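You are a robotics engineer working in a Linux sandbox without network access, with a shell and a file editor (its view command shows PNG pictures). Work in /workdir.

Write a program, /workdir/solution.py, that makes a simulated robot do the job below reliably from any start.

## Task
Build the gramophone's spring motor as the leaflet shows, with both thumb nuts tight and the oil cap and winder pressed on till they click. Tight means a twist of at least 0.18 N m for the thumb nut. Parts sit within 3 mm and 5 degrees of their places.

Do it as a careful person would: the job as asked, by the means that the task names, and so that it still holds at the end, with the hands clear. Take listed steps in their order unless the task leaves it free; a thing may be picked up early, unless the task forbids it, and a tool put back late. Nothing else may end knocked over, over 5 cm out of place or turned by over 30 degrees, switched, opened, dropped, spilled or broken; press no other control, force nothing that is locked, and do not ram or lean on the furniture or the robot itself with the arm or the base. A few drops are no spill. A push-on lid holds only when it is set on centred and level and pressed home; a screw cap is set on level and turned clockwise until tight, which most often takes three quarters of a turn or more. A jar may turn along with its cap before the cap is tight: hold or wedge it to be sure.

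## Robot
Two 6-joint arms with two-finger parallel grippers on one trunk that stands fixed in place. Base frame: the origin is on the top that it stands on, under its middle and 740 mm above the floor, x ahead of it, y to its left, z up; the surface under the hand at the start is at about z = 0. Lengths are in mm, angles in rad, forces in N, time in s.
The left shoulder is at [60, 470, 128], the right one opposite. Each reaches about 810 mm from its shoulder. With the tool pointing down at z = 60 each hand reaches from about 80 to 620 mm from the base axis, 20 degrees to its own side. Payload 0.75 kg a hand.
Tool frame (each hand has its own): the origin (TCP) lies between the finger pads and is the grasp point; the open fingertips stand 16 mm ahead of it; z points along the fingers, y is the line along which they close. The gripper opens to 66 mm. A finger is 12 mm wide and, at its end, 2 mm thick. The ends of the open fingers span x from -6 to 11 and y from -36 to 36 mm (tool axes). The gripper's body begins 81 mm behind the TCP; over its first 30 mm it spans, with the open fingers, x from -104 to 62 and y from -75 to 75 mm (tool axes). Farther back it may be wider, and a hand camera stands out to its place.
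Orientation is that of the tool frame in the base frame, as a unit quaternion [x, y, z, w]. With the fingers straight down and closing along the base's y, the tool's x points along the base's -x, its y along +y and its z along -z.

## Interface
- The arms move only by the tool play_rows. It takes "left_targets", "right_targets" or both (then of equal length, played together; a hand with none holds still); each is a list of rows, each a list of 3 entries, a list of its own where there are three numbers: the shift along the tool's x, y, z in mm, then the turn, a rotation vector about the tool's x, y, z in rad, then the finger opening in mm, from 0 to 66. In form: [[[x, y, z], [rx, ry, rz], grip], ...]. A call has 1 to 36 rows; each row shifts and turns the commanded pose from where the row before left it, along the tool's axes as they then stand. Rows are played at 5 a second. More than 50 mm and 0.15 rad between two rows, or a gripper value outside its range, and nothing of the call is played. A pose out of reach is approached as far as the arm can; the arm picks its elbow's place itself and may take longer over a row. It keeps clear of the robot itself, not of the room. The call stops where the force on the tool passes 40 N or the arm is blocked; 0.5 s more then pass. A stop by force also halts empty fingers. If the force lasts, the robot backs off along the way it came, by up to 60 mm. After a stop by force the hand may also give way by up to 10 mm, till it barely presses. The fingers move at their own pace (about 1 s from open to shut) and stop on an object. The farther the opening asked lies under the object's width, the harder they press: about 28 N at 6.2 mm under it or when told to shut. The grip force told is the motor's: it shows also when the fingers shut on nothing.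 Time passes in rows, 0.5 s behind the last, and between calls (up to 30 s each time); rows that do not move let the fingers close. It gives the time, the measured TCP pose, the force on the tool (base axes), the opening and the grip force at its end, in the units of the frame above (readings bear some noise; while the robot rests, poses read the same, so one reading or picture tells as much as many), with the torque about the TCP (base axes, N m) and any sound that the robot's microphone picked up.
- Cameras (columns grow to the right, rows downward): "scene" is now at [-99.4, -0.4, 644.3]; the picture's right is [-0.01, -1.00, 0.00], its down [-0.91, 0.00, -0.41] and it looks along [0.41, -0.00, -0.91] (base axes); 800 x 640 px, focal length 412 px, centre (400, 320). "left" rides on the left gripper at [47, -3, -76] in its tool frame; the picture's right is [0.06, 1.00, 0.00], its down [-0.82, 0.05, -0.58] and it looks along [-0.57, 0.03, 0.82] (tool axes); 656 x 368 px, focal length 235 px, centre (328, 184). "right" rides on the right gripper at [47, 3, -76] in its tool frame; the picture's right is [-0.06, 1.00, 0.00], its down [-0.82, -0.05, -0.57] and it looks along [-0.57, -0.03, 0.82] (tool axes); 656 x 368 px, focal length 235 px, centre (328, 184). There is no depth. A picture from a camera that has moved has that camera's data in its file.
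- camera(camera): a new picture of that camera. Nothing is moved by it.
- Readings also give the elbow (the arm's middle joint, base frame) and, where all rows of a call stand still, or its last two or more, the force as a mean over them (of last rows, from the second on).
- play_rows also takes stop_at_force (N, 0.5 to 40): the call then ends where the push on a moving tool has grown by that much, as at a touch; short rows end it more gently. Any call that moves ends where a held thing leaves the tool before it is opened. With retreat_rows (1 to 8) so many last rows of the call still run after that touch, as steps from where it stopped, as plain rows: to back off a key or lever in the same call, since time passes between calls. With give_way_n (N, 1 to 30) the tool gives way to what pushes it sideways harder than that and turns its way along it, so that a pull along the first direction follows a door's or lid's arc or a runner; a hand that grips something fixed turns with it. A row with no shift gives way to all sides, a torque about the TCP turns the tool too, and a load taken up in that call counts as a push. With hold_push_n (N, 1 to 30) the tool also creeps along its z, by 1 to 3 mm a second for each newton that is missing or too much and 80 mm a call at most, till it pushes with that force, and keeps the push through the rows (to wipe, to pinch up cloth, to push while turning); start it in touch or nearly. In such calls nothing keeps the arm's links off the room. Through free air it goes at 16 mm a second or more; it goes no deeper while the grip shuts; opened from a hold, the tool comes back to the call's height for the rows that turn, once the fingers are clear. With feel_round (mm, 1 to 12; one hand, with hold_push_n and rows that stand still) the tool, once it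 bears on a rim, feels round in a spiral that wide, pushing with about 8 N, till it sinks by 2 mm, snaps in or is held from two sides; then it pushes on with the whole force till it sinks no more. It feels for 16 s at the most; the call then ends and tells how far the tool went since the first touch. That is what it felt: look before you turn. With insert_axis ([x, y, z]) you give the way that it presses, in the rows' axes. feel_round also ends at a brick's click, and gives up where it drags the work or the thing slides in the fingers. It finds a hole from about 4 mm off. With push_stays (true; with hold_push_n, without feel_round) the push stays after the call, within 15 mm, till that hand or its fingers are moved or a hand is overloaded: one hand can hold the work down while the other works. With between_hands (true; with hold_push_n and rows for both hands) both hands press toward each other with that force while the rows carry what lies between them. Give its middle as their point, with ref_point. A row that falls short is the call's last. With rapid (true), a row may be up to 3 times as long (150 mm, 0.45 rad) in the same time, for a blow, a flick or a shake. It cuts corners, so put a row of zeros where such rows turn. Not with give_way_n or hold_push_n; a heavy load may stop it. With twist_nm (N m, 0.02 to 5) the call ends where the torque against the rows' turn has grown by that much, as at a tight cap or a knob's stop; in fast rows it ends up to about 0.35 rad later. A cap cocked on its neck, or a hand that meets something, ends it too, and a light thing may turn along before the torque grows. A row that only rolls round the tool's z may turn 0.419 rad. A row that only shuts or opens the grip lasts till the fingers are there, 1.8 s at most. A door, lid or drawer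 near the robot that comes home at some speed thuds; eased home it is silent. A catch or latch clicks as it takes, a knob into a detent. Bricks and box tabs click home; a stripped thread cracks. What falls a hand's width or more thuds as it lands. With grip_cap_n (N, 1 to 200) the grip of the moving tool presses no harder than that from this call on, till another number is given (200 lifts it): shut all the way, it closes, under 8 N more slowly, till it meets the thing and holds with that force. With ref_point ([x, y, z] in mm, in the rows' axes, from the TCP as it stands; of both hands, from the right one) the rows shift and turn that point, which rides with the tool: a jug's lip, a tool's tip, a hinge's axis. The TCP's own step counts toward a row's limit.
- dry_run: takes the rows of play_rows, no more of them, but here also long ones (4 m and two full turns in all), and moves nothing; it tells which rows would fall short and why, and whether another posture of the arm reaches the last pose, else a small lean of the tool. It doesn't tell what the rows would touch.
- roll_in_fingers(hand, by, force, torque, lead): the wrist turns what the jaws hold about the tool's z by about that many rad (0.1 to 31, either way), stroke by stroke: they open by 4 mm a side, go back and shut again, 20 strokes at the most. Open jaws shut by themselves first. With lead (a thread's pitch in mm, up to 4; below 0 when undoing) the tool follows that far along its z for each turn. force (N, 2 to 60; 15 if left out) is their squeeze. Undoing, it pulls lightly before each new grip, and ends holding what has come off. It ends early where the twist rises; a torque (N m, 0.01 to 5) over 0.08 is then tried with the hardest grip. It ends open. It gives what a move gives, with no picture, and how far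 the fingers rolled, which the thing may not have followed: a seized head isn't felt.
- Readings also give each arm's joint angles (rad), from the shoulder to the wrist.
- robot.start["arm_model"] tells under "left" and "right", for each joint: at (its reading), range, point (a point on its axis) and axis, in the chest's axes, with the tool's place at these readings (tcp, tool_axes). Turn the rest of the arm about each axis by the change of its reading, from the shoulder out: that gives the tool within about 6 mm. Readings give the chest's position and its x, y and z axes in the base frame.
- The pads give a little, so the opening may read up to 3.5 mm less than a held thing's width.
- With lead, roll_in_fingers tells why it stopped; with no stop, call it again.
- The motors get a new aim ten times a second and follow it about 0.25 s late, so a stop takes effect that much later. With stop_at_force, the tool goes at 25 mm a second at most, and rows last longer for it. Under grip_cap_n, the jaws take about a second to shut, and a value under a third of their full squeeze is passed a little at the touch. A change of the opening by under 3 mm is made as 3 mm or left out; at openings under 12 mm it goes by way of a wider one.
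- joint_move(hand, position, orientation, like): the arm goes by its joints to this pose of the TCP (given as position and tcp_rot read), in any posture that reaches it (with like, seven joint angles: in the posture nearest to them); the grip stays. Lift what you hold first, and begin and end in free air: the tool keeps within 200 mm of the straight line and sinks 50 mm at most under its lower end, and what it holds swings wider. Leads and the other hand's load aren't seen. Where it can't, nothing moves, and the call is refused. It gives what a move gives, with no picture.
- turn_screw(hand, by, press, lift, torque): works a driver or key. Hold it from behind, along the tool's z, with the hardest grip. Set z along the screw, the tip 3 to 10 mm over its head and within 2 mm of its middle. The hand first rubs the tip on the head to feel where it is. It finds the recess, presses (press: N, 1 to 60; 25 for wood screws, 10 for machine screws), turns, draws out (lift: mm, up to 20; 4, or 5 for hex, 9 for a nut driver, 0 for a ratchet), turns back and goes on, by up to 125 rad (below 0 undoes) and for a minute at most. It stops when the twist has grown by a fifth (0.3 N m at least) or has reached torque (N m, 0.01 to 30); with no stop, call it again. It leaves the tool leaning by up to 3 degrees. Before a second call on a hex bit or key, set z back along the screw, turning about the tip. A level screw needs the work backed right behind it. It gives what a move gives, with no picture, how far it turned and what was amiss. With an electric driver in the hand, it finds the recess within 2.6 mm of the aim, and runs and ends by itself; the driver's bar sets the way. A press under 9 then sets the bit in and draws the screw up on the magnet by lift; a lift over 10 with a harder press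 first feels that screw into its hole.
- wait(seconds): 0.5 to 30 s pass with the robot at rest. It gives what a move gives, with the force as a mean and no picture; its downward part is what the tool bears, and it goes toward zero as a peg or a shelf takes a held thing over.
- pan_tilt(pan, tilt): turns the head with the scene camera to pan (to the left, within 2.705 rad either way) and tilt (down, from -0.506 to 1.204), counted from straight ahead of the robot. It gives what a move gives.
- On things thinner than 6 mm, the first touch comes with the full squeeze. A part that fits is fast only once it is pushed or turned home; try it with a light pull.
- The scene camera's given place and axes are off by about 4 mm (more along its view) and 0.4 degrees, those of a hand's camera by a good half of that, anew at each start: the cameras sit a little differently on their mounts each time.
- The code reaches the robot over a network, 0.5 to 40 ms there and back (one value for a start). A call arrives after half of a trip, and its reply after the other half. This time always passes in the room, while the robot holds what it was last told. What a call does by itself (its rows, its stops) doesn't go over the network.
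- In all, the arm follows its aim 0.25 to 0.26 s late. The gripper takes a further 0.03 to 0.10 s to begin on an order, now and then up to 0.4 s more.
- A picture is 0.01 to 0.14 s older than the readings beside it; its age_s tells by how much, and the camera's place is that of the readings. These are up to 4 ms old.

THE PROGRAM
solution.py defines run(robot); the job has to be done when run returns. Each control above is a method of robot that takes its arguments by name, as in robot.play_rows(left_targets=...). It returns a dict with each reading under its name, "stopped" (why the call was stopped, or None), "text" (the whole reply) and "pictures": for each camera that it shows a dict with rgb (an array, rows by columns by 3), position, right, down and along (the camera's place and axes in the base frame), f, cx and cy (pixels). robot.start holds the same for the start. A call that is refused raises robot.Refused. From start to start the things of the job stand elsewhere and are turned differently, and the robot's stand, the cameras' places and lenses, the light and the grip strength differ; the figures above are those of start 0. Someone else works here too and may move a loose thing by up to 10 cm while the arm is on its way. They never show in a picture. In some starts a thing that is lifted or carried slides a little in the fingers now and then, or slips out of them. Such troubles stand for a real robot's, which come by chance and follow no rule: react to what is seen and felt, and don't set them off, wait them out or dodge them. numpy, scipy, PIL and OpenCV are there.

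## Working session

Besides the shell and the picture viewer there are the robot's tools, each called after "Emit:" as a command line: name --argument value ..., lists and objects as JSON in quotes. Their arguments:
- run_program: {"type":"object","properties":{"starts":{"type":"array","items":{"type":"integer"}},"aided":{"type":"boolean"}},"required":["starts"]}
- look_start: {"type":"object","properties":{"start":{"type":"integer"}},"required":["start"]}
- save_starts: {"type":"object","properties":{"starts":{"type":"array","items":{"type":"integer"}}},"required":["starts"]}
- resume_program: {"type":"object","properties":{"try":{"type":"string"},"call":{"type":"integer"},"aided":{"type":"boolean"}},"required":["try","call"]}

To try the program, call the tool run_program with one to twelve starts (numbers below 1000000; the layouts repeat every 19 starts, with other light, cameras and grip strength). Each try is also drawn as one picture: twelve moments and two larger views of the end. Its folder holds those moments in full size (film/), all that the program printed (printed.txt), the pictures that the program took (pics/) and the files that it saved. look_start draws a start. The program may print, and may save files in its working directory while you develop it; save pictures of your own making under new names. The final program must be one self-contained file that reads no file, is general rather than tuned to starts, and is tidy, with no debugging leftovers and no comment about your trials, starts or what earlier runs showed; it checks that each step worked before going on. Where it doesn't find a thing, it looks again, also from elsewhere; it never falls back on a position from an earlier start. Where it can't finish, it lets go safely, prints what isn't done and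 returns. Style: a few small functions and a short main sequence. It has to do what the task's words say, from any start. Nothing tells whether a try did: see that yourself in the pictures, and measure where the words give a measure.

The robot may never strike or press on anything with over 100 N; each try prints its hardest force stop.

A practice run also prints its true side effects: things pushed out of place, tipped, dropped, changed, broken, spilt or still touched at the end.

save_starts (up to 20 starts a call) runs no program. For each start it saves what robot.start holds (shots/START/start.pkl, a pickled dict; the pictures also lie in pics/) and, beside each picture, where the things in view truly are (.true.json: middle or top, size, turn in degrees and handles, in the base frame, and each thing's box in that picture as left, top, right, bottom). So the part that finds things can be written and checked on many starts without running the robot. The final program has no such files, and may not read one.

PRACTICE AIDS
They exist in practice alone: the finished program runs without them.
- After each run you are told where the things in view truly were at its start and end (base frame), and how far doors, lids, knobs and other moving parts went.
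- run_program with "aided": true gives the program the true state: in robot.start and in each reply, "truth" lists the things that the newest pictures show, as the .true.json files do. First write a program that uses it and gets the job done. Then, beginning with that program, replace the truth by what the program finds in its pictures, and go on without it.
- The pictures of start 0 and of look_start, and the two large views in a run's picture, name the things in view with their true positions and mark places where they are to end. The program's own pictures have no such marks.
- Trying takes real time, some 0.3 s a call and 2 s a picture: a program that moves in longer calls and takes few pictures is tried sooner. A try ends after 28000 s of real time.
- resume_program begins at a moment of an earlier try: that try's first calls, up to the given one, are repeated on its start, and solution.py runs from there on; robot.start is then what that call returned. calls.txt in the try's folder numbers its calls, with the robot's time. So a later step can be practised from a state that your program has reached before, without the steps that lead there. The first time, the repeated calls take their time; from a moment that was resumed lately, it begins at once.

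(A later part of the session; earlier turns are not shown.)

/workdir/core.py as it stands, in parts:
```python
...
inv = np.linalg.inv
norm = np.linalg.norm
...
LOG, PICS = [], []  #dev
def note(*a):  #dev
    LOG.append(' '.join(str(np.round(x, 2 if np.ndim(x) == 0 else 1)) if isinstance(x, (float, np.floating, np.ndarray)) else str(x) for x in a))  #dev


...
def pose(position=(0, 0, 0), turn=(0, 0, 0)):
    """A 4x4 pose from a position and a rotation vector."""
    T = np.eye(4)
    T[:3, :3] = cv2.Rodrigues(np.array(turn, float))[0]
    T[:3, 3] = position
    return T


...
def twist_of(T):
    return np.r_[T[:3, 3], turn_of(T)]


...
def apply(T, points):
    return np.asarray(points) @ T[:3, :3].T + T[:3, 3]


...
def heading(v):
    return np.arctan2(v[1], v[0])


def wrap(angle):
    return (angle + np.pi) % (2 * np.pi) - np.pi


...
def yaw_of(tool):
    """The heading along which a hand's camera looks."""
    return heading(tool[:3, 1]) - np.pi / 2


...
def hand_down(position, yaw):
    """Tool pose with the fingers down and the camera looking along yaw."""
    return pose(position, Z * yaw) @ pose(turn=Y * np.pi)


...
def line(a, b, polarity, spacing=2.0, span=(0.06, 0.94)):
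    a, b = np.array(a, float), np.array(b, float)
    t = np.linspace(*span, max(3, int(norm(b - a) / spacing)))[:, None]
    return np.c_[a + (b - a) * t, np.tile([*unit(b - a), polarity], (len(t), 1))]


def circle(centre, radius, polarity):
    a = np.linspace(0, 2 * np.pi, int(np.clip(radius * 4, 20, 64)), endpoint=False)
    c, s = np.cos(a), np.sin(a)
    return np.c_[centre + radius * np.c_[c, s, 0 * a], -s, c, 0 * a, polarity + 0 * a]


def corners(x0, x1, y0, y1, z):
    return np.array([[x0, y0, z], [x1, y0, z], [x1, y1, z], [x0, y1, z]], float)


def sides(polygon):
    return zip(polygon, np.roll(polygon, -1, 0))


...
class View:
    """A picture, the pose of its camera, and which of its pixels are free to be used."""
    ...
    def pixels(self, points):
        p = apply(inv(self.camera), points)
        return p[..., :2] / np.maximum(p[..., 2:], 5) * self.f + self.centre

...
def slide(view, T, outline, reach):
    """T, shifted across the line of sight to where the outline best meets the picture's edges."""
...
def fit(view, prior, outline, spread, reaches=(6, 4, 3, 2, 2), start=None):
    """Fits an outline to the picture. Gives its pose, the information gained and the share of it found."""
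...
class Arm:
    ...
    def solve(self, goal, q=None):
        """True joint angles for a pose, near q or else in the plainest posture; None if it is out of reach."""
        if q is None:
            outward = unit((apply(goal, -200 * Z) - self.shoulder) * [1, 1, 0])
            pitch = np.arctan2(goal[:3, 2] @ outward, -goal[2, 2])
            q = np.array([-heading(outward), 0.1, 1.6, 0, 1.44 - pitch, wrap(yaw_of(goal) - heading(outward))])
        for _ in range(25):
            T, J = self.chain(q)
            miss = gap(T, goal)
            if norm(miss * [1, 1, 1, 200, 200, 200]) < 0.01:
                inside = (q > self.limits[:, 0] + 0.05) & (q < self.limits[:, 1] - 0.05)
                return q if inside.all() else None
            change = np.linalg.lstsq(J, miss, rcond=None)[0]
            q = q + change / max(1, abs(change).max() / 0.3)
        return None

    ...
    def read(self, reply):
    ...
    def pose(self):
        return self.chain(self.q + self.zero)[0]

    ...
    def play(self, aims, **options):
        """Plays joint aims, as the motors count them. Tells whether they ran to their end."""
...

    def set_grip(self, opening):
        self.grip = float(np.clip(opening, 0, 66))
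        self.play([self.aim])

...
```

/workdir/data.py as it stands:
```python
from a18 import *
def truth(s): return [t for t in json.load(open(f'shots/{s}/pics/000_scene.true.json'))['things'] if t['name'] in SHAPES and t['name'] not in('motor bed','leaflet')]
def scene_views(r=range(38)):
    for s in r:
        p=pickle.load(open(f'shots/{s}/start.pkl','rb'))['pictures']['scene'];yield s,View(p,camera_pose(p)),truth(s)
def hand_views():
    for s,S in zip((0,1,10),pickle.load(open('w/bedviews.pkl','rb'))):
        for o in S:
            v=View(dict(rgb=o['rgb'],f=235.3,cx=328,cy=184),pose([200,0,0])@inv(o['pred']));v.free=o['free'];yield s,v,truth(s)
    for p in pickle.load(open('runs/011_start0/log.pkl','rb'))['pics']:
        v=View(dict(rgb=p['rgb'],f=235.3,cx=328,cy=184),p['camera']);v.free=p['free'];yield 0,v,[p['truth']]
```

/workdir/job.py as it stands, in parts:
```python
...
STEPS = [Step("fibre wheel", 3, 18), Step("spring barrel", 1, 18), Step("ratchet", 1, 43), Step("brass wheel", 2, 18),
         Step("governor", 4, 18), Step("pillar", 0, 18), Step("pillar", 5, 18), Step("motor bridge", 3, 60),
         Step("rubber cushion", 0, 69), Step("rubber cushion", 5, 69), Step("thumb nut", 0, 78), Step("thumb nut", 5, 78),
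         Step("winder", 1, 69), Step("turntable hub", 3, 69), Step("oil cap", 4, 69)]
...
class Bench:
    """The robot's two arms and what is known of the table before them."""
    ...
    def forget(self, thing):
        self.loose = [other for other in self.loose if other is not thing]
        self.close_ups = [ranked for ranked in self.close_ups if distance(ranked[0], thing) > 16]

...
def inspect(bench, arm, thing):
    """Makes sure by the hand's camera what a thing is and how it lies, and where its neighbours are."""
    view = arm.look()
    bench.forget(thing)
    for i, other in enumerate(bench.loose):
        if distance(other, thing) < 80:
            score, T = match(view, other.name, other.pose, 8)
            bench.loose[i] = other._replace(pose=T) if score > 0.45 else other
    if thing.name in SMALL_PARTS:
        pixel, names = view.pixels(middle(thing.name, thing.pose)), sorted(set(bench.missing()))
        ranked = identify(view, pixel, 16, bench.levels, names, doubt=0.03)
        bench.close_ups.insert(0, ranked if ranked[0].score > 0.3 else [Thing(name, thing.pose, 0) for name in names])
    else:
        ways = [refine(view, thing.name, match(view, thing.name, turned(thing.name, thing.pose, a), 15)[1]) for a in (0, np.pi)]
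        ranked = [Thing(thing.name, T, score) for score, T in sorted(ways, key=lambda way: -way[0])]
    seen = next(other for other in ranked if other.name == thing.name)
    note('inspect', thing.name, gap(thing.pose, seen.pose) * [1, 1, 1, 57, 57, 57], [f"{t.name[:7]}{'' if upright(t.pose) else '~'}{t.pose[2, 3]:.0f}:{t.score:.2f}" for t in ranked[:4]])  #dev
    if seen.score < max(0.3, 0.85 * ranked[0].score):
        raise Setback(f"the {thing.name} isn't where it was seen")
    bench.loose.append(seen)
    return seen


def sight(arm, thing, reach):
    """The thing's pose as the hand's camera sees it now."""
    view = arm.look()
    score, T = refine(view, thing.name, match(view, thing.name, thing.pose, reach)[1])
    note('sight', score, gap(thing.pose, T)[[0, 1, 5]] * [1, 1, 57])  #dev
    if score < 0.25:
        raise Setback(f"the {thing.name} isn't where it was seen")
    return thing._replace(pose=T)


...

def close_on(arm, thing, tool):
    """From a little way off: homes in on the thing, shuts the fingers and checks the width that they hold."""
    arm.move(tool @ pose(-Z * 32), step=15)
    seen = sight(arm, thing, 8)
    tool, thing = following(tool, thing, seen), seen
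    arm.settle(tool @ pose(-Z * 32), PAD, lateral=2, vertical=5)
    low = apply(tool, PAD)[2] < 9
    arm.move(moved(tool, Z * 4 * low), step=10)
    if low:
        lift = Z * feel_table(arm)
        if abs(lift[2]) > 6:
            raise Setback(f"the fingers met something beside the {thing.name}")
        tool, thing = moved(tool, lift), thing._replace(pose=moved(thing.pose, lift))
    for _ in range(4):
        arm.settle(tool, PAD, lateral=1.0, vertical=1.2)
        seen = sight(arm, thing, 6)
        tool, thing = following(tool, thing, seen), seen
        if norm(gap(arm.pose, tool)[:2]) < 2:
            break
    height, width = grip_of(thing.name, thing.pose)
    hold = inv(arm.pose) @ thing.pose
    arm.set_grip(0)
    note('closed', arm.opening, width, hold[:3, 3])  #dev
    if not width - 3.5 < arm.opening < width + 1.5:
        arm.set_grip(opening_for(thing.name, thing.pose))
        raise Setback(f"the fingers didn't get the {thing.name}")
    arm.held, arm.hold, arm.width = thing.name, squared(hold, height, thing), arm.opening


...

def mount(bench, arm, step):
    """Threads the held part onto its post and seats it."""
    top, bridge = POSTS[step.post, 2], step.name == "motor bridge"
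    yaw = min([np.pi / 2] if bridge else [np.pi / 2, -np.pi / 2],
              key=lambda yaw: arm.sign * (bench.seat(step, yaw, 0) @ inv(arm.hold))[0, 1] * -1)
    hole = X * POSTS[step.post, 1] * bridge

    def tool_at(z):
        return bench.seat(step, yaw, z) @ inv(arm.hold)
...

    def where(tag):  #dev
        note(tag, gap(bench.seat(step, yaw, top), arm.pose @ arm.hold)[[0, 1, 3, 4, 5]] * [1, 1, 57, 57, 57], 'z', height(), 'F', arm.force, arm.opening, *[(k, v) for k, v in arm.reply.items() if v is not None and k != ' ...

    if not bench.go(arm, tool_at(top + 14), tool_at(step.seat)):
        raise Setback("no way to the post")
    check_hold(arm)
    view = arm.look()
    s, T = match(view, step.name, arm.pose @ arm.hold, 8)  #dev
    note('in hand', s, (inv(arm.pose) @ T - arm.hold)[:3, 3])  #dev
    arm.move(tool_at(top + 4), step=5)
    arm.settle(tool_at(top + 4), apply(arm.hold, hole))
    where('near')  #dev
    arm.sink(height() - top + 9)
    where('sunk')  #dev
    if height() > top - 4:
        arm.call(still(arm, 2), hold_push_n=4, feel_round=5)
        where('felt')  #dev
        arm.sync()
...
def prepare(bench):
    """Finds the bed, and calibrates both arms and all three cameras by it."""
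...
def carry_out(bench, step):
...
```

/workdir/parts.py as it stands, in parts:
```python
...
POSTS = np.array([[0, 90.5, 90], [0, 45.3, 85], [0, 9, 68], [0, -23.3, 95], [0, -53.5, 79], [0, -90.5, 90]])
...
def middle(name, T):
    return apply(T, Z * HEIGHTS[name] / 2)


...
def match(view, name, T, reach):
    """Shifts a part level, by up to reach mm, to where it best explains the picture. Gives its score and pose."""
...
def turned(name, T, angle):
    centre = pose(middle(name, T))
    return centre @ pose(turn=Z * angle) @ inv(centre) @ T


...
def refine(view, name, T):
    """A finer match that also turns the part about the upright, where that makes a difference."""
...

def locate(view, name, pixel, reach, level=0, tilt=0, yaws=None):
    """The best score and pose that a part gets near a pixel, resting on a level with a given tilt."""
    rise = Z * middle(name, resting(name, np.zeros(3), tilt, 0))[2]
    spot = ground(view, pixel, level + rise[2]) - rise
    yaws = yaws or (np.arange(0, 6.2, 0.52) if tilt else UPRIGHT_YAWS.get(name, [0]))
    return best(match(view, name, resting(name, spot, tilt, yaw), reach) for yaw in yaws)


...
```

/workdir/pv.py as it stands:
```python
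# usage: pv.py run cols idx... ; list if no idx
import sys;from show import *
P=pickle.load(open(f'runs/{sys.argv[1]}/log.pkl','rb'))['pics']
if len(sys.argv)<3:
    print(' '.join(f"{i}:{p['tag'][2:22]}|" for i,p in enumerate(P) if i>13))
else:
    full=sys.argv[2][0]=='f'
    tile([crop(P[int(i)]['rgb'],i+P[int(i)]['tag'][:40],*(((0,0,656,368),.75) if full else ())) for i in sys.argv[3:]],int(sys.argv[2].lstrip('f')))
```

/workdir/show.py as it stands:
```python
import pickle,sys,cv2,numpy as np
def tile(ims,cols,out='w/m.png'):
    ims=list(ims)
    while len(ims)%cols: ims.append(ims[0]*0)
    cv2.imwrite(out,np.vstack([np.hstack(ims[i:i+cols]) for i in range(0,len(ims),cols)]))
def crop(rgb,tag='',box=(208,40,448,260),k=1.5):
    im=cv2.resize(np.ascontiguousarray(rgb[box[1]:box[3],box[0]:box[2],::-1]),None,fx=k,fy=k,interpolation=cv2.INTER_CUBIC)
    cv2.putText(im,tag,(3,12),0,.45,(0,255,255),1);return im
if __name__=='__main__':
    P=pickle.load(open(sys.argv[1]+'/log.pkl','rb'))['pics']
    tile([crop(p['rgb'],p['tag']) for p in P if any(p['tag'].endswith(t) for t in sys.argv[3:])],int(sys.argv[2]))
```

```bash
cd /workdir && cat > b1.py <<'E'
from data import *
from job import *
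np.set_printoptions(precision=2, suppress=True, linewidth=200)
class Fake:
    Refused=KeyError
    def __init__(s,n): s.start=pickle.load(open(f'shots/{n}/start.pkl','rb'))
    def dry_run(s,**k): return dict(text='ok')
b=Bench(Fake(0));a=b.arms[1]
for yaw in (-90,90):
  for x in (200,212):
    print(yaw,x,[a.solve(hand_down([x,y,z],np.radians(yaw))) for y,z in((0,77),(0,160),(-23,60))])
print(a.limits)
P=pickle.load(open('runs/015_start0/log.pkl','rb'))['pics'];print(P[-1]['q'],P[-1]['tool'])
P=pickle.load(open('runs/015_start8/log.pkl','rb'))['pics'];print(P[-1]['q'],P[-1]['tool'])
E
python b1.py
```

```text
-90 200 [array([1.28, 0.52, 1.32, 0.  , 1.3 , 2.85]), array([1.28, 0.48, 1.12, 0.  , 1.55, 2.85]), array([1.27, 0.47, 1.47, 0.  , 1.2 , 2.84])]
-90 212 [array([1.26, 0.54, 1.3 , 0.  , 1.3 , 2.83]), array([1.26, 0.49, 1.09, 0.  , 1.55, 2.83]), array([1.24, 0.48, 1.45, 0.  , 1.21, 2.81])]
90 200 [None, None, None]
90 212 [None, None, None]
[[-3.05  3.05]
 [-1.82  1.22]
 [ 0.03  3.11]
 [-3.05  3.05]
 [-1.83  2.2 ]
 [-3.05  3.05]]
[ 0.8  -0.01  2.25  0.02  0.87  2.33] [[  -0.03    1.     -0.    263.34]
 [   1.      0.03   -0.   -263.48]
 [  -0.     -0.     -1.     39.63]
 [   0.      0.      0.      1.  ]]
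[ 1.01  0.74  1.06 -0.03  1.41 -0.02] [[ -0.5   -0.87   0.   348.35]
 [ -0.87   0.5    0.   -14.4 ]
 [ -0.    -0.    -1.    42.85]
 [  0.     0.     0.     1.  ]]
```

```bash
cd /workdir && python - <<'E'
import re
s=open('core.py').read()
s=s.replace("q = np.array([-heading(outward), 0.1, 1.6, 0, 1.44 - pitch, wrap(yaw_of(goal) - heading(outward))])",
"swing, roll = self.sign * np.array([-heading(outward), wrap(yaw_of(goal) - heading(outward))])\n            q = np.array([swing, 0.1, 1.6, 0, 1.44 - pitch, roll])")
open('core.py','w').write(s)
E
python b1.py | head -4; python pv.py 015_start0 | tr '|' '\n' | tail -9 | tr '\n' '|'; python - <<'E'
from show import *
P=pickle.load(open('/workdir/runs/015_start0/log.pkl','rb'))['pics']
tile([p['rgb'][...,::-1] for p in P[-3:]+P[-8:-7]],2,'/workdir/w/m.png')
E
```

```text
-90 200 [array([1.28, 0.52, 1.32, 0.  , 1.3 , 2.85]), array([1.28, 0.48, 1.12, 0.  , 1.55, 2.85]), array([1.27, 0.47, 1.47, 0.  , 1.2 , 2.84])]
-90 212 [array([1.26, 0.54, 1.3 , 0.  , 1.3 , 2.83]), array([1.26, 0.49, 1.09, 0.  , 1.55, 2.83]), array([1.24, 0.48, 1.45, 0.  , 1.21, 2.81])]
90 200 [array([ 1.28,  0.52,  1.32, -0.  ,  1.3 , -0.29]), array([ 1.28,  0.48,  1.12, -0.  ,  1.55, -0.29]), array([ 1.27,  0.47,  1.47, -0.  ,  1.2 , -0.3 ])]
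90 212 [array([ 1.26,  0.54,  1.3 , -0.  ,  1.31, -0.31]), array([ 1.26,  0.49,  1.09, -0.  ,  1.56, -0.31]), array([ 1.24,  0.48,  1.45, -0.  ,  1.21, -0.33])]
 50:closed 16.8 18 [ 3.4| 51:seated [ 0.1 -0.9 -0| 52:reach motor bridge r| 53:inspect motor bridge| 54:sight 0.41 [-0.3  0.| 55:reach motor bridge r| 56:inspect motor bridge| 57:sight 0.41 [0.2 0.3 ||
```

View /workdir/w/m.png

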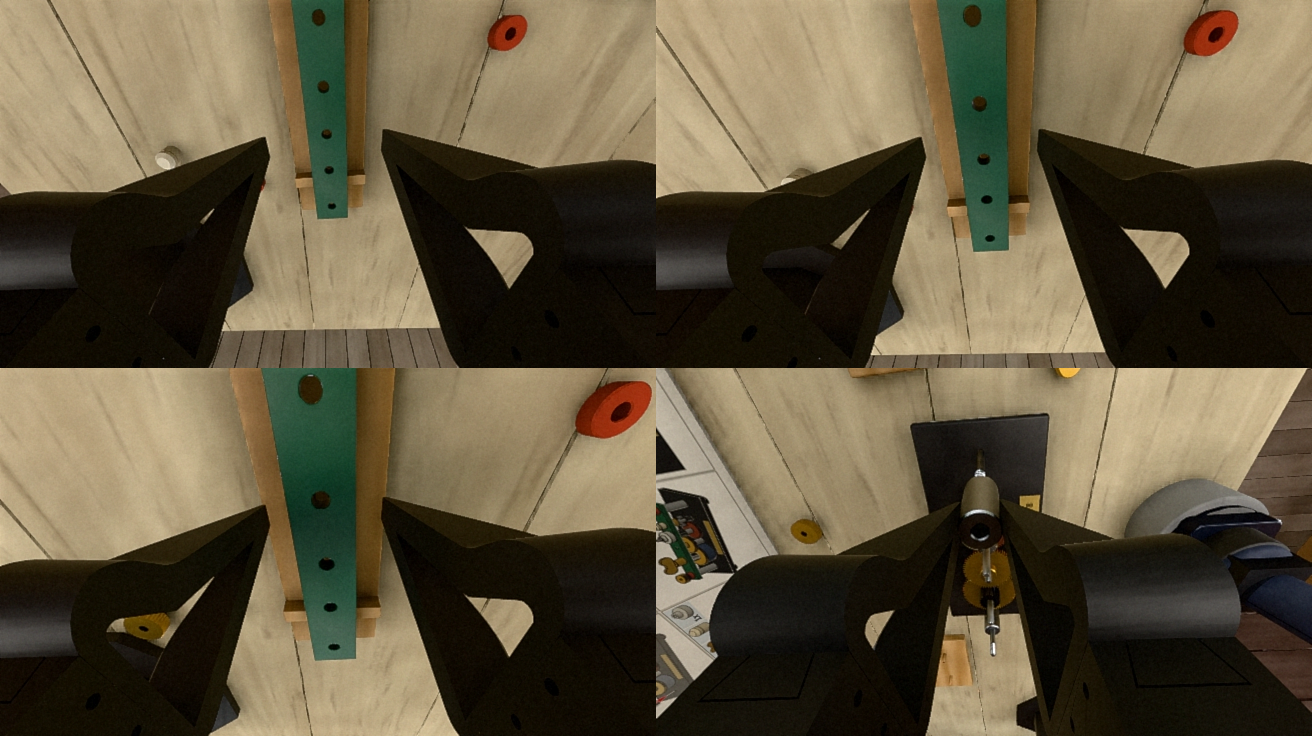

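```bash
cd /workdir
cat > b2.py <<'E'
from data import *
from job import *
from show import *
np.set_printoptions(precision=2, suppress=True, linewidth=200)
def bridge_outline(eye):
    holes=[circle([y,0,9],R,0) for y in POSTS[:,1]]
    return np.vstack([line(a,b,0,4.0,(0.04,0.96)) for a,b in sides(corners(-105,105,-14,14,9))]+holes)
P=pickle.load(open('runs/015_start0/log.pkl','rb'))['pics']
T0=pose([262.5,-260.8,22],Z*np.radians(92.05));ims=[]
for R in (3.4,3.7,4):
 for p in P[-3:]:
  v=View(dict(rgb=p['rgb'],f=235.3,cx=328,cy=184),p['camera']);v.free=p['free']
  for a in (0,np.pi):
    T=turned('motor bridge',T0,a);s=slide(v,T,bridge_outline,15)
    T2,info,found=fit(v,T,bridge_outline,[8,8,2,.005,.005,.05],start=s)
    print(R,a>0,gap(T,T2)*[1,1,1,57,57,57],round(found,2))
    if a==0 and R==3.7:
      im=cv2.resize(p['rgb'][...,::-1],None,fx=3,fy=3,interpolation=cv2.INTER_CUBIC)
      for q in v.pixels(apply(T2,bridge_outline(0)[:,:3])): cv2.circle(im,tuple(np.int32((q+.5)*3)),1,(0,0,255),-1)
      ims.append(im[:950,750:1200])
tile(ims,3)
E
python b2.py
```

```text
3.4 False [-0.12 -0.09 -0.7  -0.05 -0.01 -0.08] 0.97
3.4 True [-0.07 -1.46 -1.66  0.13  0.01 -0.11] 0.64
3.4 False [ 0.19  0.27 -0.42 -0.12 -0.   -0.16] 0.9
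3.4 True [ 0.2  -1.26 -1.12  0.14  0.01 -0.16] 0.66
3.4 False [ 0.06 -0.4  -0.52 -0.02  0.01 -0.13] 0.86
3.4 True [ 0.09 -1.68 -0.84  0.19  0.03 -0.14] 0.64
3.7 False [-0.12 -0.38 -1.2  -0.06 -0.01 -0.11] 0.99
3.7 True [-0.07 -1.29 -1.45  0.1   0.01 -0.11] 0.64
3.7 False [ 0.16 -0.11 -0.8  -0.11 -0.01 -0.16] 0.99
3.7 True [ 0.2  -1.03 -1.01  0.11  0.01 -0.15] 0.66
3.7 False [ 0.04 -0.15 -0.49 -0.06 -0.01 -0.1 ] 0.97
3.7 True [ 0.08 -1.45 -0.77  0.14  0.02 -0.14] 0.65
4 False [-0.09 -0.43 -1.27 -0.07 -0.01 -0.11] 0.98
4 True [-0.07 -1.05 -1.21  0.06  0.   -0.12] 0.64
4 False [ 0.15 -0.17 -0.85 -0.1  -0.01 -0.11] 0.98
4 True [ 0.19 -0.78 -0.87  0.04  0.   -0.15] 0.66
4 False [ 0.04 -0.26 -0.61 -0.07 -0.01 -0.09] 0.96
4 True [ 0.07 -1.23 -0.68  0.07  0.01 -0.12] 0.65
```

View /workdir/w/m.png

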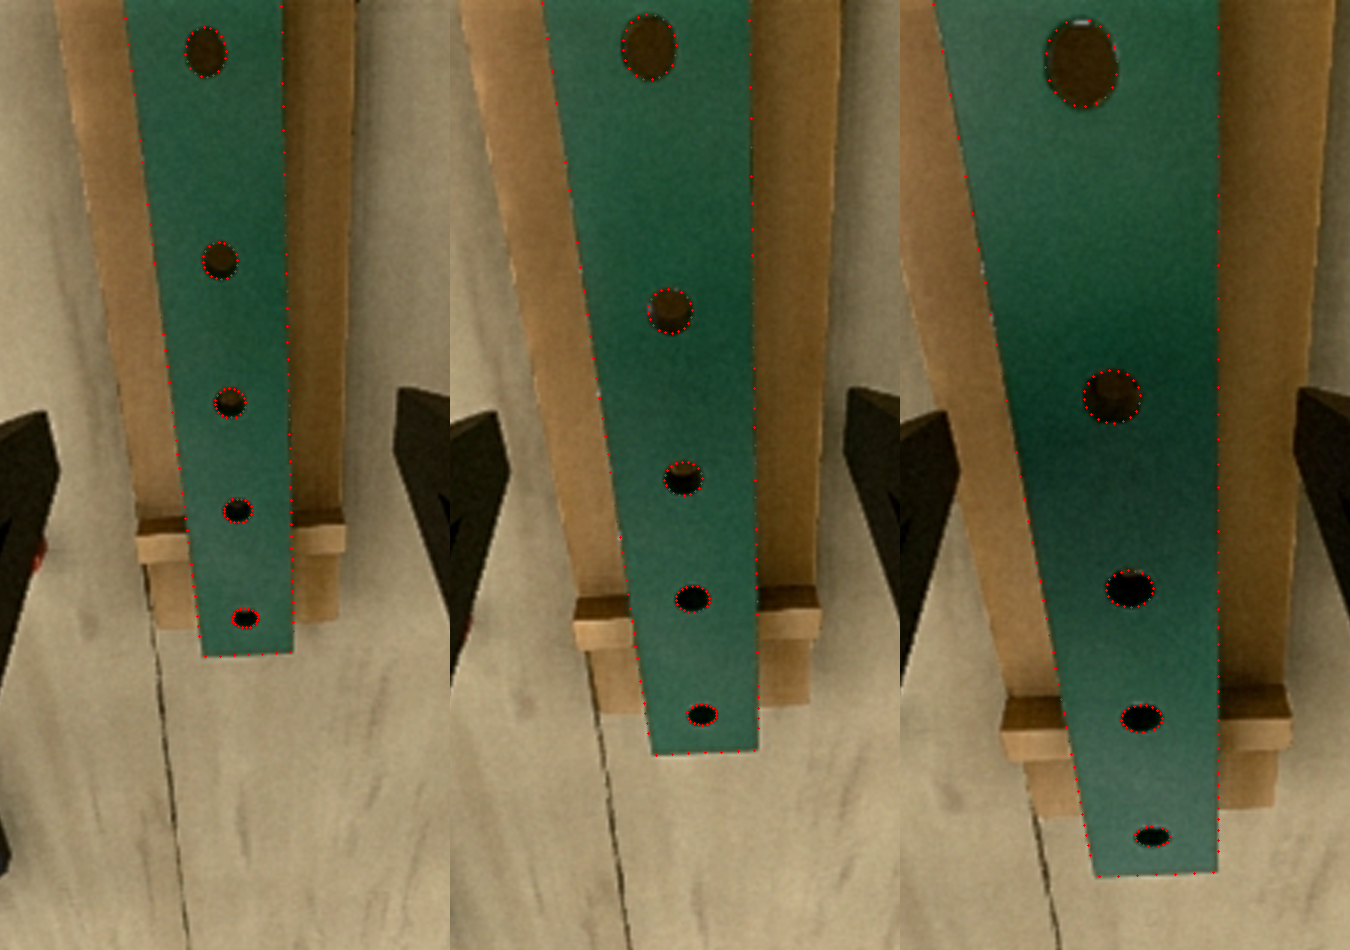

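```bash
cd /workdir && python - <<'E'
s=open('parts.py').read()
s=s.replace('''def locate(view''','''def bridge_outline(eye):
    return np.vstack([line(a, b, 0, 4.0) for a, b in sides(corners(-105, 105, -14, 14, 9))]
                     + [circle([y, 0, 9], 3.7, 0) for y in POSTS[:, 1]])


def relocate(view, name, T, reach):
    """The score and pose of a part that a close picture shows within reach of pose T."""
    if name != "motor bridge":
        return refine(view, name, match(view, name, T, reach)[1])
    start = slide(view, T, bridge_outline, 2 * reach)
    T, _, found = fit(view, T, bridge_outline, [reach, reach, 2, 0.005, 0.02, 0.05], start=start)
    return 2 * found - 1.2, T


def locate(view''')
open('parts.py','w').write(s)
s=open('job.py').read()
s=s.replace("ways = [refine(view, thing.name, match(view, thing.name, turned(thing.name, thing.pose, a), 15)[1]) for a in (0, np.pi)]","ways = [relocate(view, thing.name, turned(thing.name, thing.pose, a), 12) for a in (0, np.pi)]")
s=s.replace("score, T = refine(view, thing.name, match(view, thing.name, thing.pose, reach)[1])","score, T = relocate(view, thing.name, thing.pose, reach)")
s=s.replace('''            close_on(arm, thing, tool)
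            bench.forget(thing)
''','''            bench.forget(thing)
            close_on(arm, thing, tool)
''')
s=s.replace('''    s, T = match(view, step.name, arm.pose @ arm.hold, 8)  #dev
    note('in hand', s, (inv(arm.pose) @ T - arm.hold)[:3, 3])  #dev
''','''    s, T = relocate(view, step.name, arm.pose @ arm.hold, 8)  #dev
    note('in hand', s, twist_of(inv(arm.pose) @ T @ inv(arm.hold)) * [1, 1, 1, 57, 57, 57], true_hold(arm))  #dev
    if bridge:
        arm.hold = inv(arm.pose) @ T
''')
s=s.replace('''def mount(bench''','''def true_hold(arm):  #dev
    m = middle(arm.held, arm.pose @ arm.hold)  #dev
    ts = [t for t in PICS[-1]['truth'] or [] if t['name'] == arm.held]  #dev
    return min([(np.round(t['centre'] - m).tolist(), t['tilt']) for t in ts], key=lambda e: norm(e[0]), default=None)  #dev


def mount(bench''')
open('job.py','w').write(s)
E
cat > solution.py <<'E'
import sys,os,pickle,time,traceback; sys.path.insert(0,'/workdir')
from job import *
np.set_printoptions(precision=1, suppress=True, linewidth=200)
class Proxy:
    def __init__(s,r,n=0): s.r,s.n,s.start,s.Refused=r,n,r.start,r.Refused
    def __getattr__(s,k):
        def f(**a):
            s.n+=1;return getattr(s.r,k)(**a)
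        return f
def attach(b,r):
    b.robot=r
    for a in b.arms: a.robot=r
def run(robot):
    r=Proxy(robot)
    if robot.start['t']>1:
        path=open('/workdir/resume.txt').read().strip();b=pickle.load(open('/workdir/'+path,'rb'));r.n=int(path.split('_')[-1][:-4]);attach(b,r)
    else: b=Bench(r)
    try:
        if b.bed is None: prepare(b)
        for step in STEPS[len(b.mounted):]:
            attach(b,None)
            for a in b.arms: a.reply=None
            pickle.dump(b,open(f'state{len(b.mounted)}_{r.n}.pkl','wb'));attach(b,r)
            note('=====',step.name,step.post,r.n);carry_out(b,step)
    except Exception: print(traceback.format_exc()[-300:])
    finally:
        for p in PICS: p['rgb']=cv2.imencode('.png',p['rgb'])[1] if 0 else p['rgb']
        pickle.dump(dict(pics=PICS),open('log.pkl','wb'));open('log.txt','w').write('\n'.join(LOG))
E
df -h /workdir | tail -1
```

```text
/dev/vda        252G  3.0G   79G   4% /
```

Emit:
run_program --starts '[0,8]' --aided true

```text
start 0: the program ran to its end; ended at 605 s after 507 calls; force stops 0; side effects: none; picture: runs/016_start0/film.png
truly, at the start (base frame, mm): fibre wheel middle [18.0, 273.0, 19.0], turned 120.0 degrees; spring barrel middle [96.0, 95.0, 13.0], turned -15.0 degrees; brass wheel middle [282.0, 345.0, 20.0], turned -173.0 degrees; ratchet middle [161.0, 238.0, 8.0], turned -18.0 degrees; governor middle [363.0, 176.0, 20.0], turned 136.0 degrees; motor bridge middle [266.0, -257.0, 27.0], turned -87.0 degrees; pillar middle [89.0, -235.0, 21.0], turned -4.0 degrees; rubber cushion middle [197.0, -339.0, 5.0], turned -19.0 degrees; pillar middle [131.0, -220.0, 21.0], turned -170.0 degrees; rubber cushion middle [388.0, -223.0, 5.0], turned -20.0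 degrees; turntable hub middle [311.0, 86.0, 9.0], turned -33.0 degrees; thumb nut middle [136.0, -349.0, 7.0], turned -10.0 degrees; thumb nut middle [391.0, -21.0, 7.0], turned 88.0 degrees; oil cap middle [131.0, -309.0, 9.0], turned -166.0 degrees; winder middle [138.0, -161.0, 9.0], turned -103.0 degrees; wheel board middle [280.0, 245.0, 13.0], turned -90.0 degrees
truly, at the end (base frame, mm): fibre wheel middle [200.0, -23.0, 37.0], turned 134.0 degrees; spring barrel middle [200.0, 45.0, 31.0], turned -61.0 degrees; brass wheel middle [200.0, 9.0, 38.0], turned 126.0 degrees; ratchet middle [200.0, 45.0, 51.0], turned -47.0 degrees; governor middle [197.0, -53.0, 38.0], turned 90.0 degrees; motor bridge middle [200.0, -1.0, 65.0], turned -90.0 degrees; pillar middle [200.0, -90.0, 39.0], turned -9.0 degrees; rubber cushion middle [197.0, -339.0, 5.0], turned -19.0 degrees; pillar middle [200.0, 90.0, 39.0], turned 174.0 degrees; rubber cushion middle [385.0, -223.0, 5.0], turned 26.0 degrees; turntable hub middle [311.0, 86.0, 9.0], turned -33.0 degrees; thumb nut middle [136.0, -349.0, 7.0], turned -10.0 degrees; thumb nut middle [391.0, -21.0, 7.0], turned 88.0 degrees; oil cap middle [131.0, -309.0, 9.0], turned -166.0 degrees; winder middle [138.0, -161.0, 9.0], turned -103.0 degrees; bridge rest middle [266.0, -257.0, 11.0], turned -87.0 degrees
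SETBACK rubber cushion the fingers didn't get the rubber cushion
SETBACK rubber cushion the fingers didn't get the rubber cushion
SETBACK rubber cushion the fingers didn't get the rubber cushion
SETBACK rubber cushion the fingers didn't get the rubber cushion
SETBACK rubber cushion the fingers didn't get the rubber cushion
SETBACK rubber cushion the fingers didn't get the rubber cushion
y", line 24, in run
    note('=====',step.name,step.post,r.n);carry_out(b,step)
                                          ~~~~~~~~~^^^^^^^^
  File "/workdir/job.py", line 512, in carry_out
    raise Setback(f"the {step.name} couldn't be mounted")
core.Setback: the rubber cushion couldn't be mounted

start 8: the program ran to its end; ended at 756 s after 594 calls; force stops 0; side effects: none; picture: runs/016_start8/film.png
truly, at the start (base frame, mm): fibre wheel middle [329.0, 70.0, 19.0], turned -62.0 degrees; spring barrel middle [177.0, 212.0, 13.0], turned 92.0 degrees; brass wheel middle [45.0, 204.0, 20.0], turned 115.0 degrees; ratchet middle [67.0, 182.0, 8.0], turned 171.0 degrees; governor middle [345.0, 279.0, 20.0], turned -115.0 degrees; motor bridge middle [269.0, -284.0, 27.0], turned -89.0 degrees; pillar middle [318.0, -60.0, 21.0], turned -74.0 degrees; rubber cushion middle [105.0, -197.0, 5.0], turned 116.0 degrees; pillar middle [359.0, -313.0, 21.0], turned 66.0 degrees; rubber cushion middle [55.0, 69.0, 5.0], turned -37.0 degrees; turntable hub middle [130.0, 345.0, 9.0], turned -131.0 degrees; thumb nut middle [170.0, -159.0, 7.0], turned 128.0 degrees; thumb nut middle [320.0, -122.0, 7.0], turned 64.0 degrees; oil cap middle [203.0, -239.0, 9.0], turned -3.0 degrees; winder middle [80.0, -58.0, 9.0], turned -92.0 degrees; leaflet middle [502.0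, 17.0, 133.0], turned -83.0 degrees
truly, at the end (base frame, mm): fibre wheel middle [200.0, -23.0, 37.0], turned -92.0 degrees; spring barrel middle [200.0, 45.0, 31.0], turned 66.0 degrees; brass wheel middle [200.0, 9.0, 38.0], turned -70.0 degrees; governor middle [201.0, -55.0, 38.0], turned -158.0 degrees; motor bridge middle [199.0, -1.0, 65.0], turned -90.0 degrees; pillar middle [200.0, 90.0, 39.0], turned -113.0 degrees; rubber cushion middle [105.0, -197.0, 5.0], turned 116.0 degrees; pillar middle [200.0, -90.0, 39.0], turned 111.0 degrees; rubber cushion middle [57.0, 70.0, 5.0], turned -22.0 degrees; thumb nut middle [170.0, -159.0, 7.0], turned 128.0 degrees; thumb nut middle [320.0, -122.0, 7.0], turned 64.0 degrees; oil cap middle [203.0, -239.0, 9.0], turned -3.0 degrees; winder middle [80.0, -58.0, 9.0], turned -92.0 degrees; motor bed middle [200.0, 0.0, 48.0], turned -90.0 degrees; bridge rest middle [269.0, -284.0, 11.0], turned -89.0 degrees; wheel board middle [280.0, 245.0, 13.0], turned -90.0 degrees
SETBACK rubber cushion the fingers didn't get the rubber cushion
SETBACK rubber cushion the fingers didn't get the rubber cushion
SETBACK rubber cushion the fingers didn't get the rubber cushion
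SETBACK rubber cushion the fingers didn't get the rubber cushion
SETBACK rubber cushion the fingers didn't get the rubber cushion
SETBACK rubber cushion the fingers didn't get the rubber cushion
y", line 24, in run
    note('=====',step.name,step.post,r.n);carry_out(b,step)
                                          ~~~~~~~~~^^^^^^^^
  File "/workdir/job.py", line 512, in carry_out
    raise Setback(f"the {step.name} couldn't be mounted")
core.Setback: the rubber cushion couldn't be mounted
```

```bash
cd /workdir; for s in 0 8; do ls runs/016_start$s | grep state | tr '\n' ' '; grep -E "in hand|SETB|felt" runs/016_start$s/log.txt | cut -c1-150 | head -12; sed -n '/===== motor bridge/,$p' runs/016_start$s/log.txt | cut -c1-160 | head -26; done
```

```text
state0_45.pkl state1_79.pkl state2_110.pkl state3_151.pkl state4_182.pkl state5_213.pkl state6_276.pkl state7_314.pkl state8_346.pkl in hand 0.34 [-1.8  0.2 -0.   0.  -0.  -0. ] ([-2.0, 2.0, 0.0], 0)
in hand 0.44 [-0.5  0.2 -0.   0.   0.  -0. ] ([-2.0, 2.0, 1.0], 0)
in hand 0.48 [-2.1  0.1  0.   0.  -0.   0. ] ([-2.0, -0.0, -1.0], 0)
felt [ 0.4  2.1  1.3  0.7 -0.3] z 72.47 F [-1.5  2.7 -0.3] 20.1 ('stopped', 'stopped in row 2 (left hand): it sank and bears again, or is held from tw
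in hand 0.54 [-1.5  0.  -0.   0.   0.  -0. ] ([-2.0, 2.0, 1.0], 0)
in hand 0.48 [ -0.6   0.7  -0.    0.   -0.  -10. ] ([-4.0, 4.0, 1.0], 0)
in hand 0.7 [-1.3  0.2 -0.  -0.   0.   0. ] ([-2.0, 2.0, 1.0], 0)
in hand 0.38 [-0. -0. -0. -0.  0. -0.] ([0.0, 4.0, 0.0], 0)
in hand 0.61 [-0.4 -0.1 -1.  -0.   0.4  0.2] ([-1.0, 3.0, 1.0], 1)
SETBACK the fingers didn't get the rubber cushion
SETBACK the fingers didn't get the rubber cushion
SETBACK the fingers didn't get the rubber cushion
===== motor bridge 3 314
survey 26 [] []
reach motor bridge right [ 264.6 -261.5   22. ] yaw -268.16 lean 0.0 room 4
inspect motor bridge [-1.3  0.6 -1.6  0.2  0.  -0.2] ['motor b20:0.76', 'motor b21:-0.02']
sight 0.77 [ 0.  -0.1  0. ]
sight 0.73 [-0.1 -0.2  0. ]
closed 27.8 28 [ 3.6  0.6 17.2]
in hand 0.61 [-0.4 -0.1 -1.  -0.   0.4  0.2] ([-1.0, 3.0, 1.0], 1)
near [ 0.4  0.3  0.1  0.3 -0.1] z 99.2 F [1.2 5.4 0.2] 27.8
sunk [ 0.  -0.9 -1.5  0.7 -0.1] z 85.2 F [-0.2 -1.3  0. ] 27.8
seated [ 0.1  0.2 -0.   0.2 -0.1] z 60.22 F [ 0.8  0.8 12.5] 27.8
===== rubber cushion 0 346
survey 21 [] []
reach rubber cushion right [ 386.1 -228.5   -0. ] yaw -210.0 lean 0.0 room 4
inspect rubber cushion [-1. -0.  0.  0.  0.  0.] ['rubber -0:0.92', 'oil cap0:0.36', 'thumb n-0:0.25', 'turntab-0:0.23']
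sight 0.92 [ 0. -0.  0.]
table at -0.32 [-0.5 -1.2  8.8] None
sight 0.91 [-0.2 -0.1  0. ]
closed 15.9 20 [ 2.8 -0.5 18.9]
SETBACK the fingers didn't get the rubber cushion
survey 21 [] []
reach rubber cushion right [ 385.1 -229.6   -0. ] yaw -120.0 lean 0.0 room 4
inspect rubber cushion [-1.2  0.3  0.   0.   0.   0. ] ['rubber -0:0.91', 'oil cap0:0.35', 'thumb n-0:0.26', 'turntab-0:0.23']
sight 0.91 [0.3 0.3 0. ]
table at -0.38 [-1.8 -2.2 10.1] None
sight 0.83 [-0.3 -0.4  0. ]
state0_45.pkl state1_82.pkl state2_117.pkl state3_189.pkl state4_245.pkl state5_278.pkl state6_347.pkl state7_391.pkl state8_430.pkl in hand 0.37 [ 0.9  0.4 -0.   0.   0.   0. ] ([-10.0, 1.0, 1.0], 0)
felt [ 0.5 -1.6  0.3 -0.7 -0. ] z 16.81 F [ 0.5 -4.6 10.8] 16.0 ('the left tool went since the first touch', [-0.9, -1.2, -77.3])
in hand 0.41 [0.5 0.1 0.  0.  0.  0. ] ([-11.0, -0.0, -1.0], 1)
in hand 0.39 [ 0.6 -0.5 -0.  -0.   0.   0. ] ([-11.0, -1.0, -1.0], 0)
in hand 0.47 [ 0.4 -0.3  0.   0.  -0.  -0. ] ([-12.0, -2.0, 1.0], 2)
in hand 0.47 [ -0.5   1.1  -0.    0.1  -0.  -11.4] ([-10.0, -2.0, 1.0], 0)
in hand 0.65 [-2.   0.3  0.  -0.  -0.  -0. ] ([-10.0, -1.0, 3.0], 0)
in hand 0.36 [ 0.1  0.  -0.  -0.  -0.  -0. ] ([-12.0, -1.0, 2.0], 0)
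felt [-0.6  0.1 -0.7  0.4  0.4] z 32.09 F [1.2 5.2 3.7] 16.0 ('the right tool went since the first touch', [-1.6, 1.7, -55.7])
in hand 0.5 [ 0.4 -0.2 -1.2 -0.   0.2 -0.1] ([-11.0, -1.0, 1.0], 0)
SETBACK the fingers didn't get the rubber cushion
SETBACK the fingers didn't get the rubber cushion
===== motor bridge 3 391
survey 54 [('fibre wheel', [200.0, -23.0, 37.0], 0, 11), ('spring barrel', [200.0, 45.0, 31.0], 0, 10), ('brass wheel', [200.0, 9.0, 38.0], 0, 11), ('ratchet', 
reach motor bridge right [ 283.4 -283.8   22. ] yaw -268.09 lean 0.0 room 4
inspect motor bridge [-2.   1.3 -0.3  0.2  0.  -0. ] ['motor b22:0.79', 'motor b22:0.00']
sight 0.8 [-0.1 -0.5  0. ]
sight 0.75 [ 0.1  0.2 -0.1]
closed 27.5 28 [ 3.1 -0.4 16.8]
in hand 0.5 [ 0.4 -0.2 -1.2 -0.   0.2 -0.1] ([-11.0, -1.0, 1.0], 0)
near [ 0.3 -0.3 -0.1 -0.1 -0.1] z 98.51 F [-0.3 -1.2 -2.6] 27.5
sunk [-0.4 -0.8 -1.5  0.2  0.1] z 86.76 F [0.2 2.1 1.6] 27.5
seated [-0.3 -0.4  0.1 -0.1  0.1] z 60.16 F [ 0.8  1.7 13.4] 27.5
===== rubber cushion 0 430
survey 50 [('fibre wheel', [200.0, -23.0, 37.0], 0, 11), ('spring barrel', [200.0, 45.0, 31.0], 0, 10), ('brass wheel', [200.0, 9.0, 38.0], 0, 11), ('ratchet', 
reach rubber cushion left [64.8 69.5 -0. ] yaw 15.0 lean 0.0 room 2
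inspect rubber cushion [1.8 0.2 0.  0.  0.  0. ] ['rubber -0:0.94', 'oil cap0:0.39', 'thumb n-0:0.26', 'turntab-0:0.21']
sight 0.93 [0.2 0.6 0. ]
table at 0.95 [ 0.3 -3.   3.7] None
sight 0.88 [-0.5  0.3  0. ]
closed 15.8 20 [ 3.8  0.2 18.4]
SETBACK the fingers didn't get the rubber cushion
survey 51 [('fibre wheel', [200.0, -23.0, 37.0], 0, 11), ('spring barrel', [200.0, 45.0, 31.0], 0, 10), ('brass wheel', [200.0, 9.0, 38.0], 0, 11), ('governor',
reach rubber cushion left [65.1 68.8 -0. ] yaw -90.0 lean 28.65 room 4
inspect rubber cushion [2.6 2.6 0.  0.  0.  0. ] ['rubber -0:0.88', 'oil cap0:0.36', 'turntab0:0.25', 'thumb n0:0.21']
sight 0.89 [ 0.1 -0.5  0. ]
table at 1.17 [-0.9  5.8  2.9] None
sight 0.86 [0.1 1.4 0. ]
```

```bash
cd /workdir && python - <<'E'
s=open('core.py').read()
s=s.replace('''    def set_grip(self, opening):
        self.grip = float(np.clip(opening, 0, 66))
        self.play([self.aim])''','''    def set_grip(self, opening, force=200):
        self.grip = float(np.clip(opening, 0, 66))
        self.play([self.aim], grip_cap_n=force)''')
open('core.py','w').write(s)
s=open('job.py').read()
s=s.replace('''    arm.set_grip(0)
    note('closed', arm.opening, width''','''    arm.set_grip(0, 10 if thing.name == "rubber cushion" else 200)
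    note('closed', arm.opening, arm.reply[arm.side + '_finger_force'], width''')
s=s.replace("if not width - 3.5 < arm.opening < width + 1.5:","if not width - 4.5 < arm.opening < width + 1.5:")
open('job.py','w').write(s)
E
echo runs/016_start0/state8_346.pkl > resume.txt; sed -n '344,348p' runs/016_start0/calls.txt
```

```text
344 412.8 s play_rows
345 413.7 s play_rows
346 413.7 s camera
347 413.8 s dry_run
348 417.9 s play_rows
```

Emit:
resume_program --try "016_start0" --call 346 --aided true

```text
start 0: the program ran to its end; ended at 1452 s after 499 calls; force stops 0; side effects: none; picture: runs/017_start0/film.png
truly, at the start (base frame, mm): fibre wheel middle [18.0, 273.0, 19.0], turned 120.0 degrees; spring barrel middle [96.0, 95.0, 13.0], turned -15.0 degrees; brass wheel middle [282.0, 345.0, 20.0], turned -173.0 degrees; ratchet middle [161.0, 238.0, 8.0], turned -18.0 degrees; governor middle [363.0, 176.0, 20.0], turned 136.0 degrees; motor bridge middle [266.0, -257.0, 27.0], turned -87.0 degrees; pillar middle [89.0, -235.0, 21.0], turned -4.0 degrees; rubber cushion middle [197.0, -339.0, 5.0], turned -19.0 degrees; pillar middle [131.0, -220.0, 21.0], turned -170.0 degrees; rubber cushion middle [388.0, -223.0, 5.0], turned -20.0 degrees; turntable hub middle [311.0, 86.0, 9.0], turned -33.0 degrees; thumb nut middle [136.0, -349.0, 7.0], turned -10.0 degrees; thumb nut middle [391.0, -21.0, 7.0], turned 88.0 degrees; oil cap middle [131.0, -309.0, 9.0], turned -166.0 degrees; winder middle [138.0, -161.0, 9.0], turned -103.0 degrees; wheel board middle [280.0, 245.0, 13.0], turned -90.0 degrees
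truly, at the end (base frame, mm): fibre wheel middle [199.0, -22.0, 37.0], turned 135.0 degrees; spring barrel middle [199.0, 46.0, 31.0], turned -60.0 degrees; brass wheel middle [199.0, 10.0, 38.0], turned 127.0 degrees; governor middle [197.0, -52.0, 38.0], turned 91.0 degrees; motor bridge middle [199.0, 0.0, 64.0], turned -90.0 degrees; pillar middle [200.0, -89.0, 39.0], turned -8.0 degrees; rubber cushion middle [200.0, -89.0, 73.0], turned 68.0 degrees; pillar middle [199.0, 91.0, 39.0], turned 174.0 degrees; turntable hub middle [311.0, 86.0, 9.0], turned -33.0 degrees; thumb nut middle [200.0, -89.0, 84.0], turned -96.0 degrees; thumb nut middle [199.0, 91.0, 84.0], turned -52.0 degrees; oil cap middle [131.0, -309.0, 9.0], turned -166.0 degrees; winder middle [138.0, -161.0, 9.0], turned -103.0 degrees; motor bed middle [199.0, 1.0, 48.0], turned -90.0 degrees; bridge rest middle [266.0, -257.0, 11.0], turned -87.0 degrees; wheel board middle [280.0, 245.0, 13.0], turned -90.0 degrees
SETBACK winder the winder doesn't look the same from two sides
SETBACK winder the winder doesn't look the same from two sides
SETBACK winder the winder doesn't look the same from two sides
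SETBACK winder the winder doesn't look the same from two sides
SETBACK winder the winder doesn't look the same from two sides
SETBACK winder the winder doesn't look the same from two sides
lution.py", line 24, in run
    note('=====',step.name,step.post,r.n);carry_out(b,step)
                                          ~~~~~~~~~^^^^^^^^
  File "/workdir/job.py", line 512, in carry_out
    raise Setback(f"the {step.name} couldn't be mounted")
core.Setback: the winder couldn't be mounted
```

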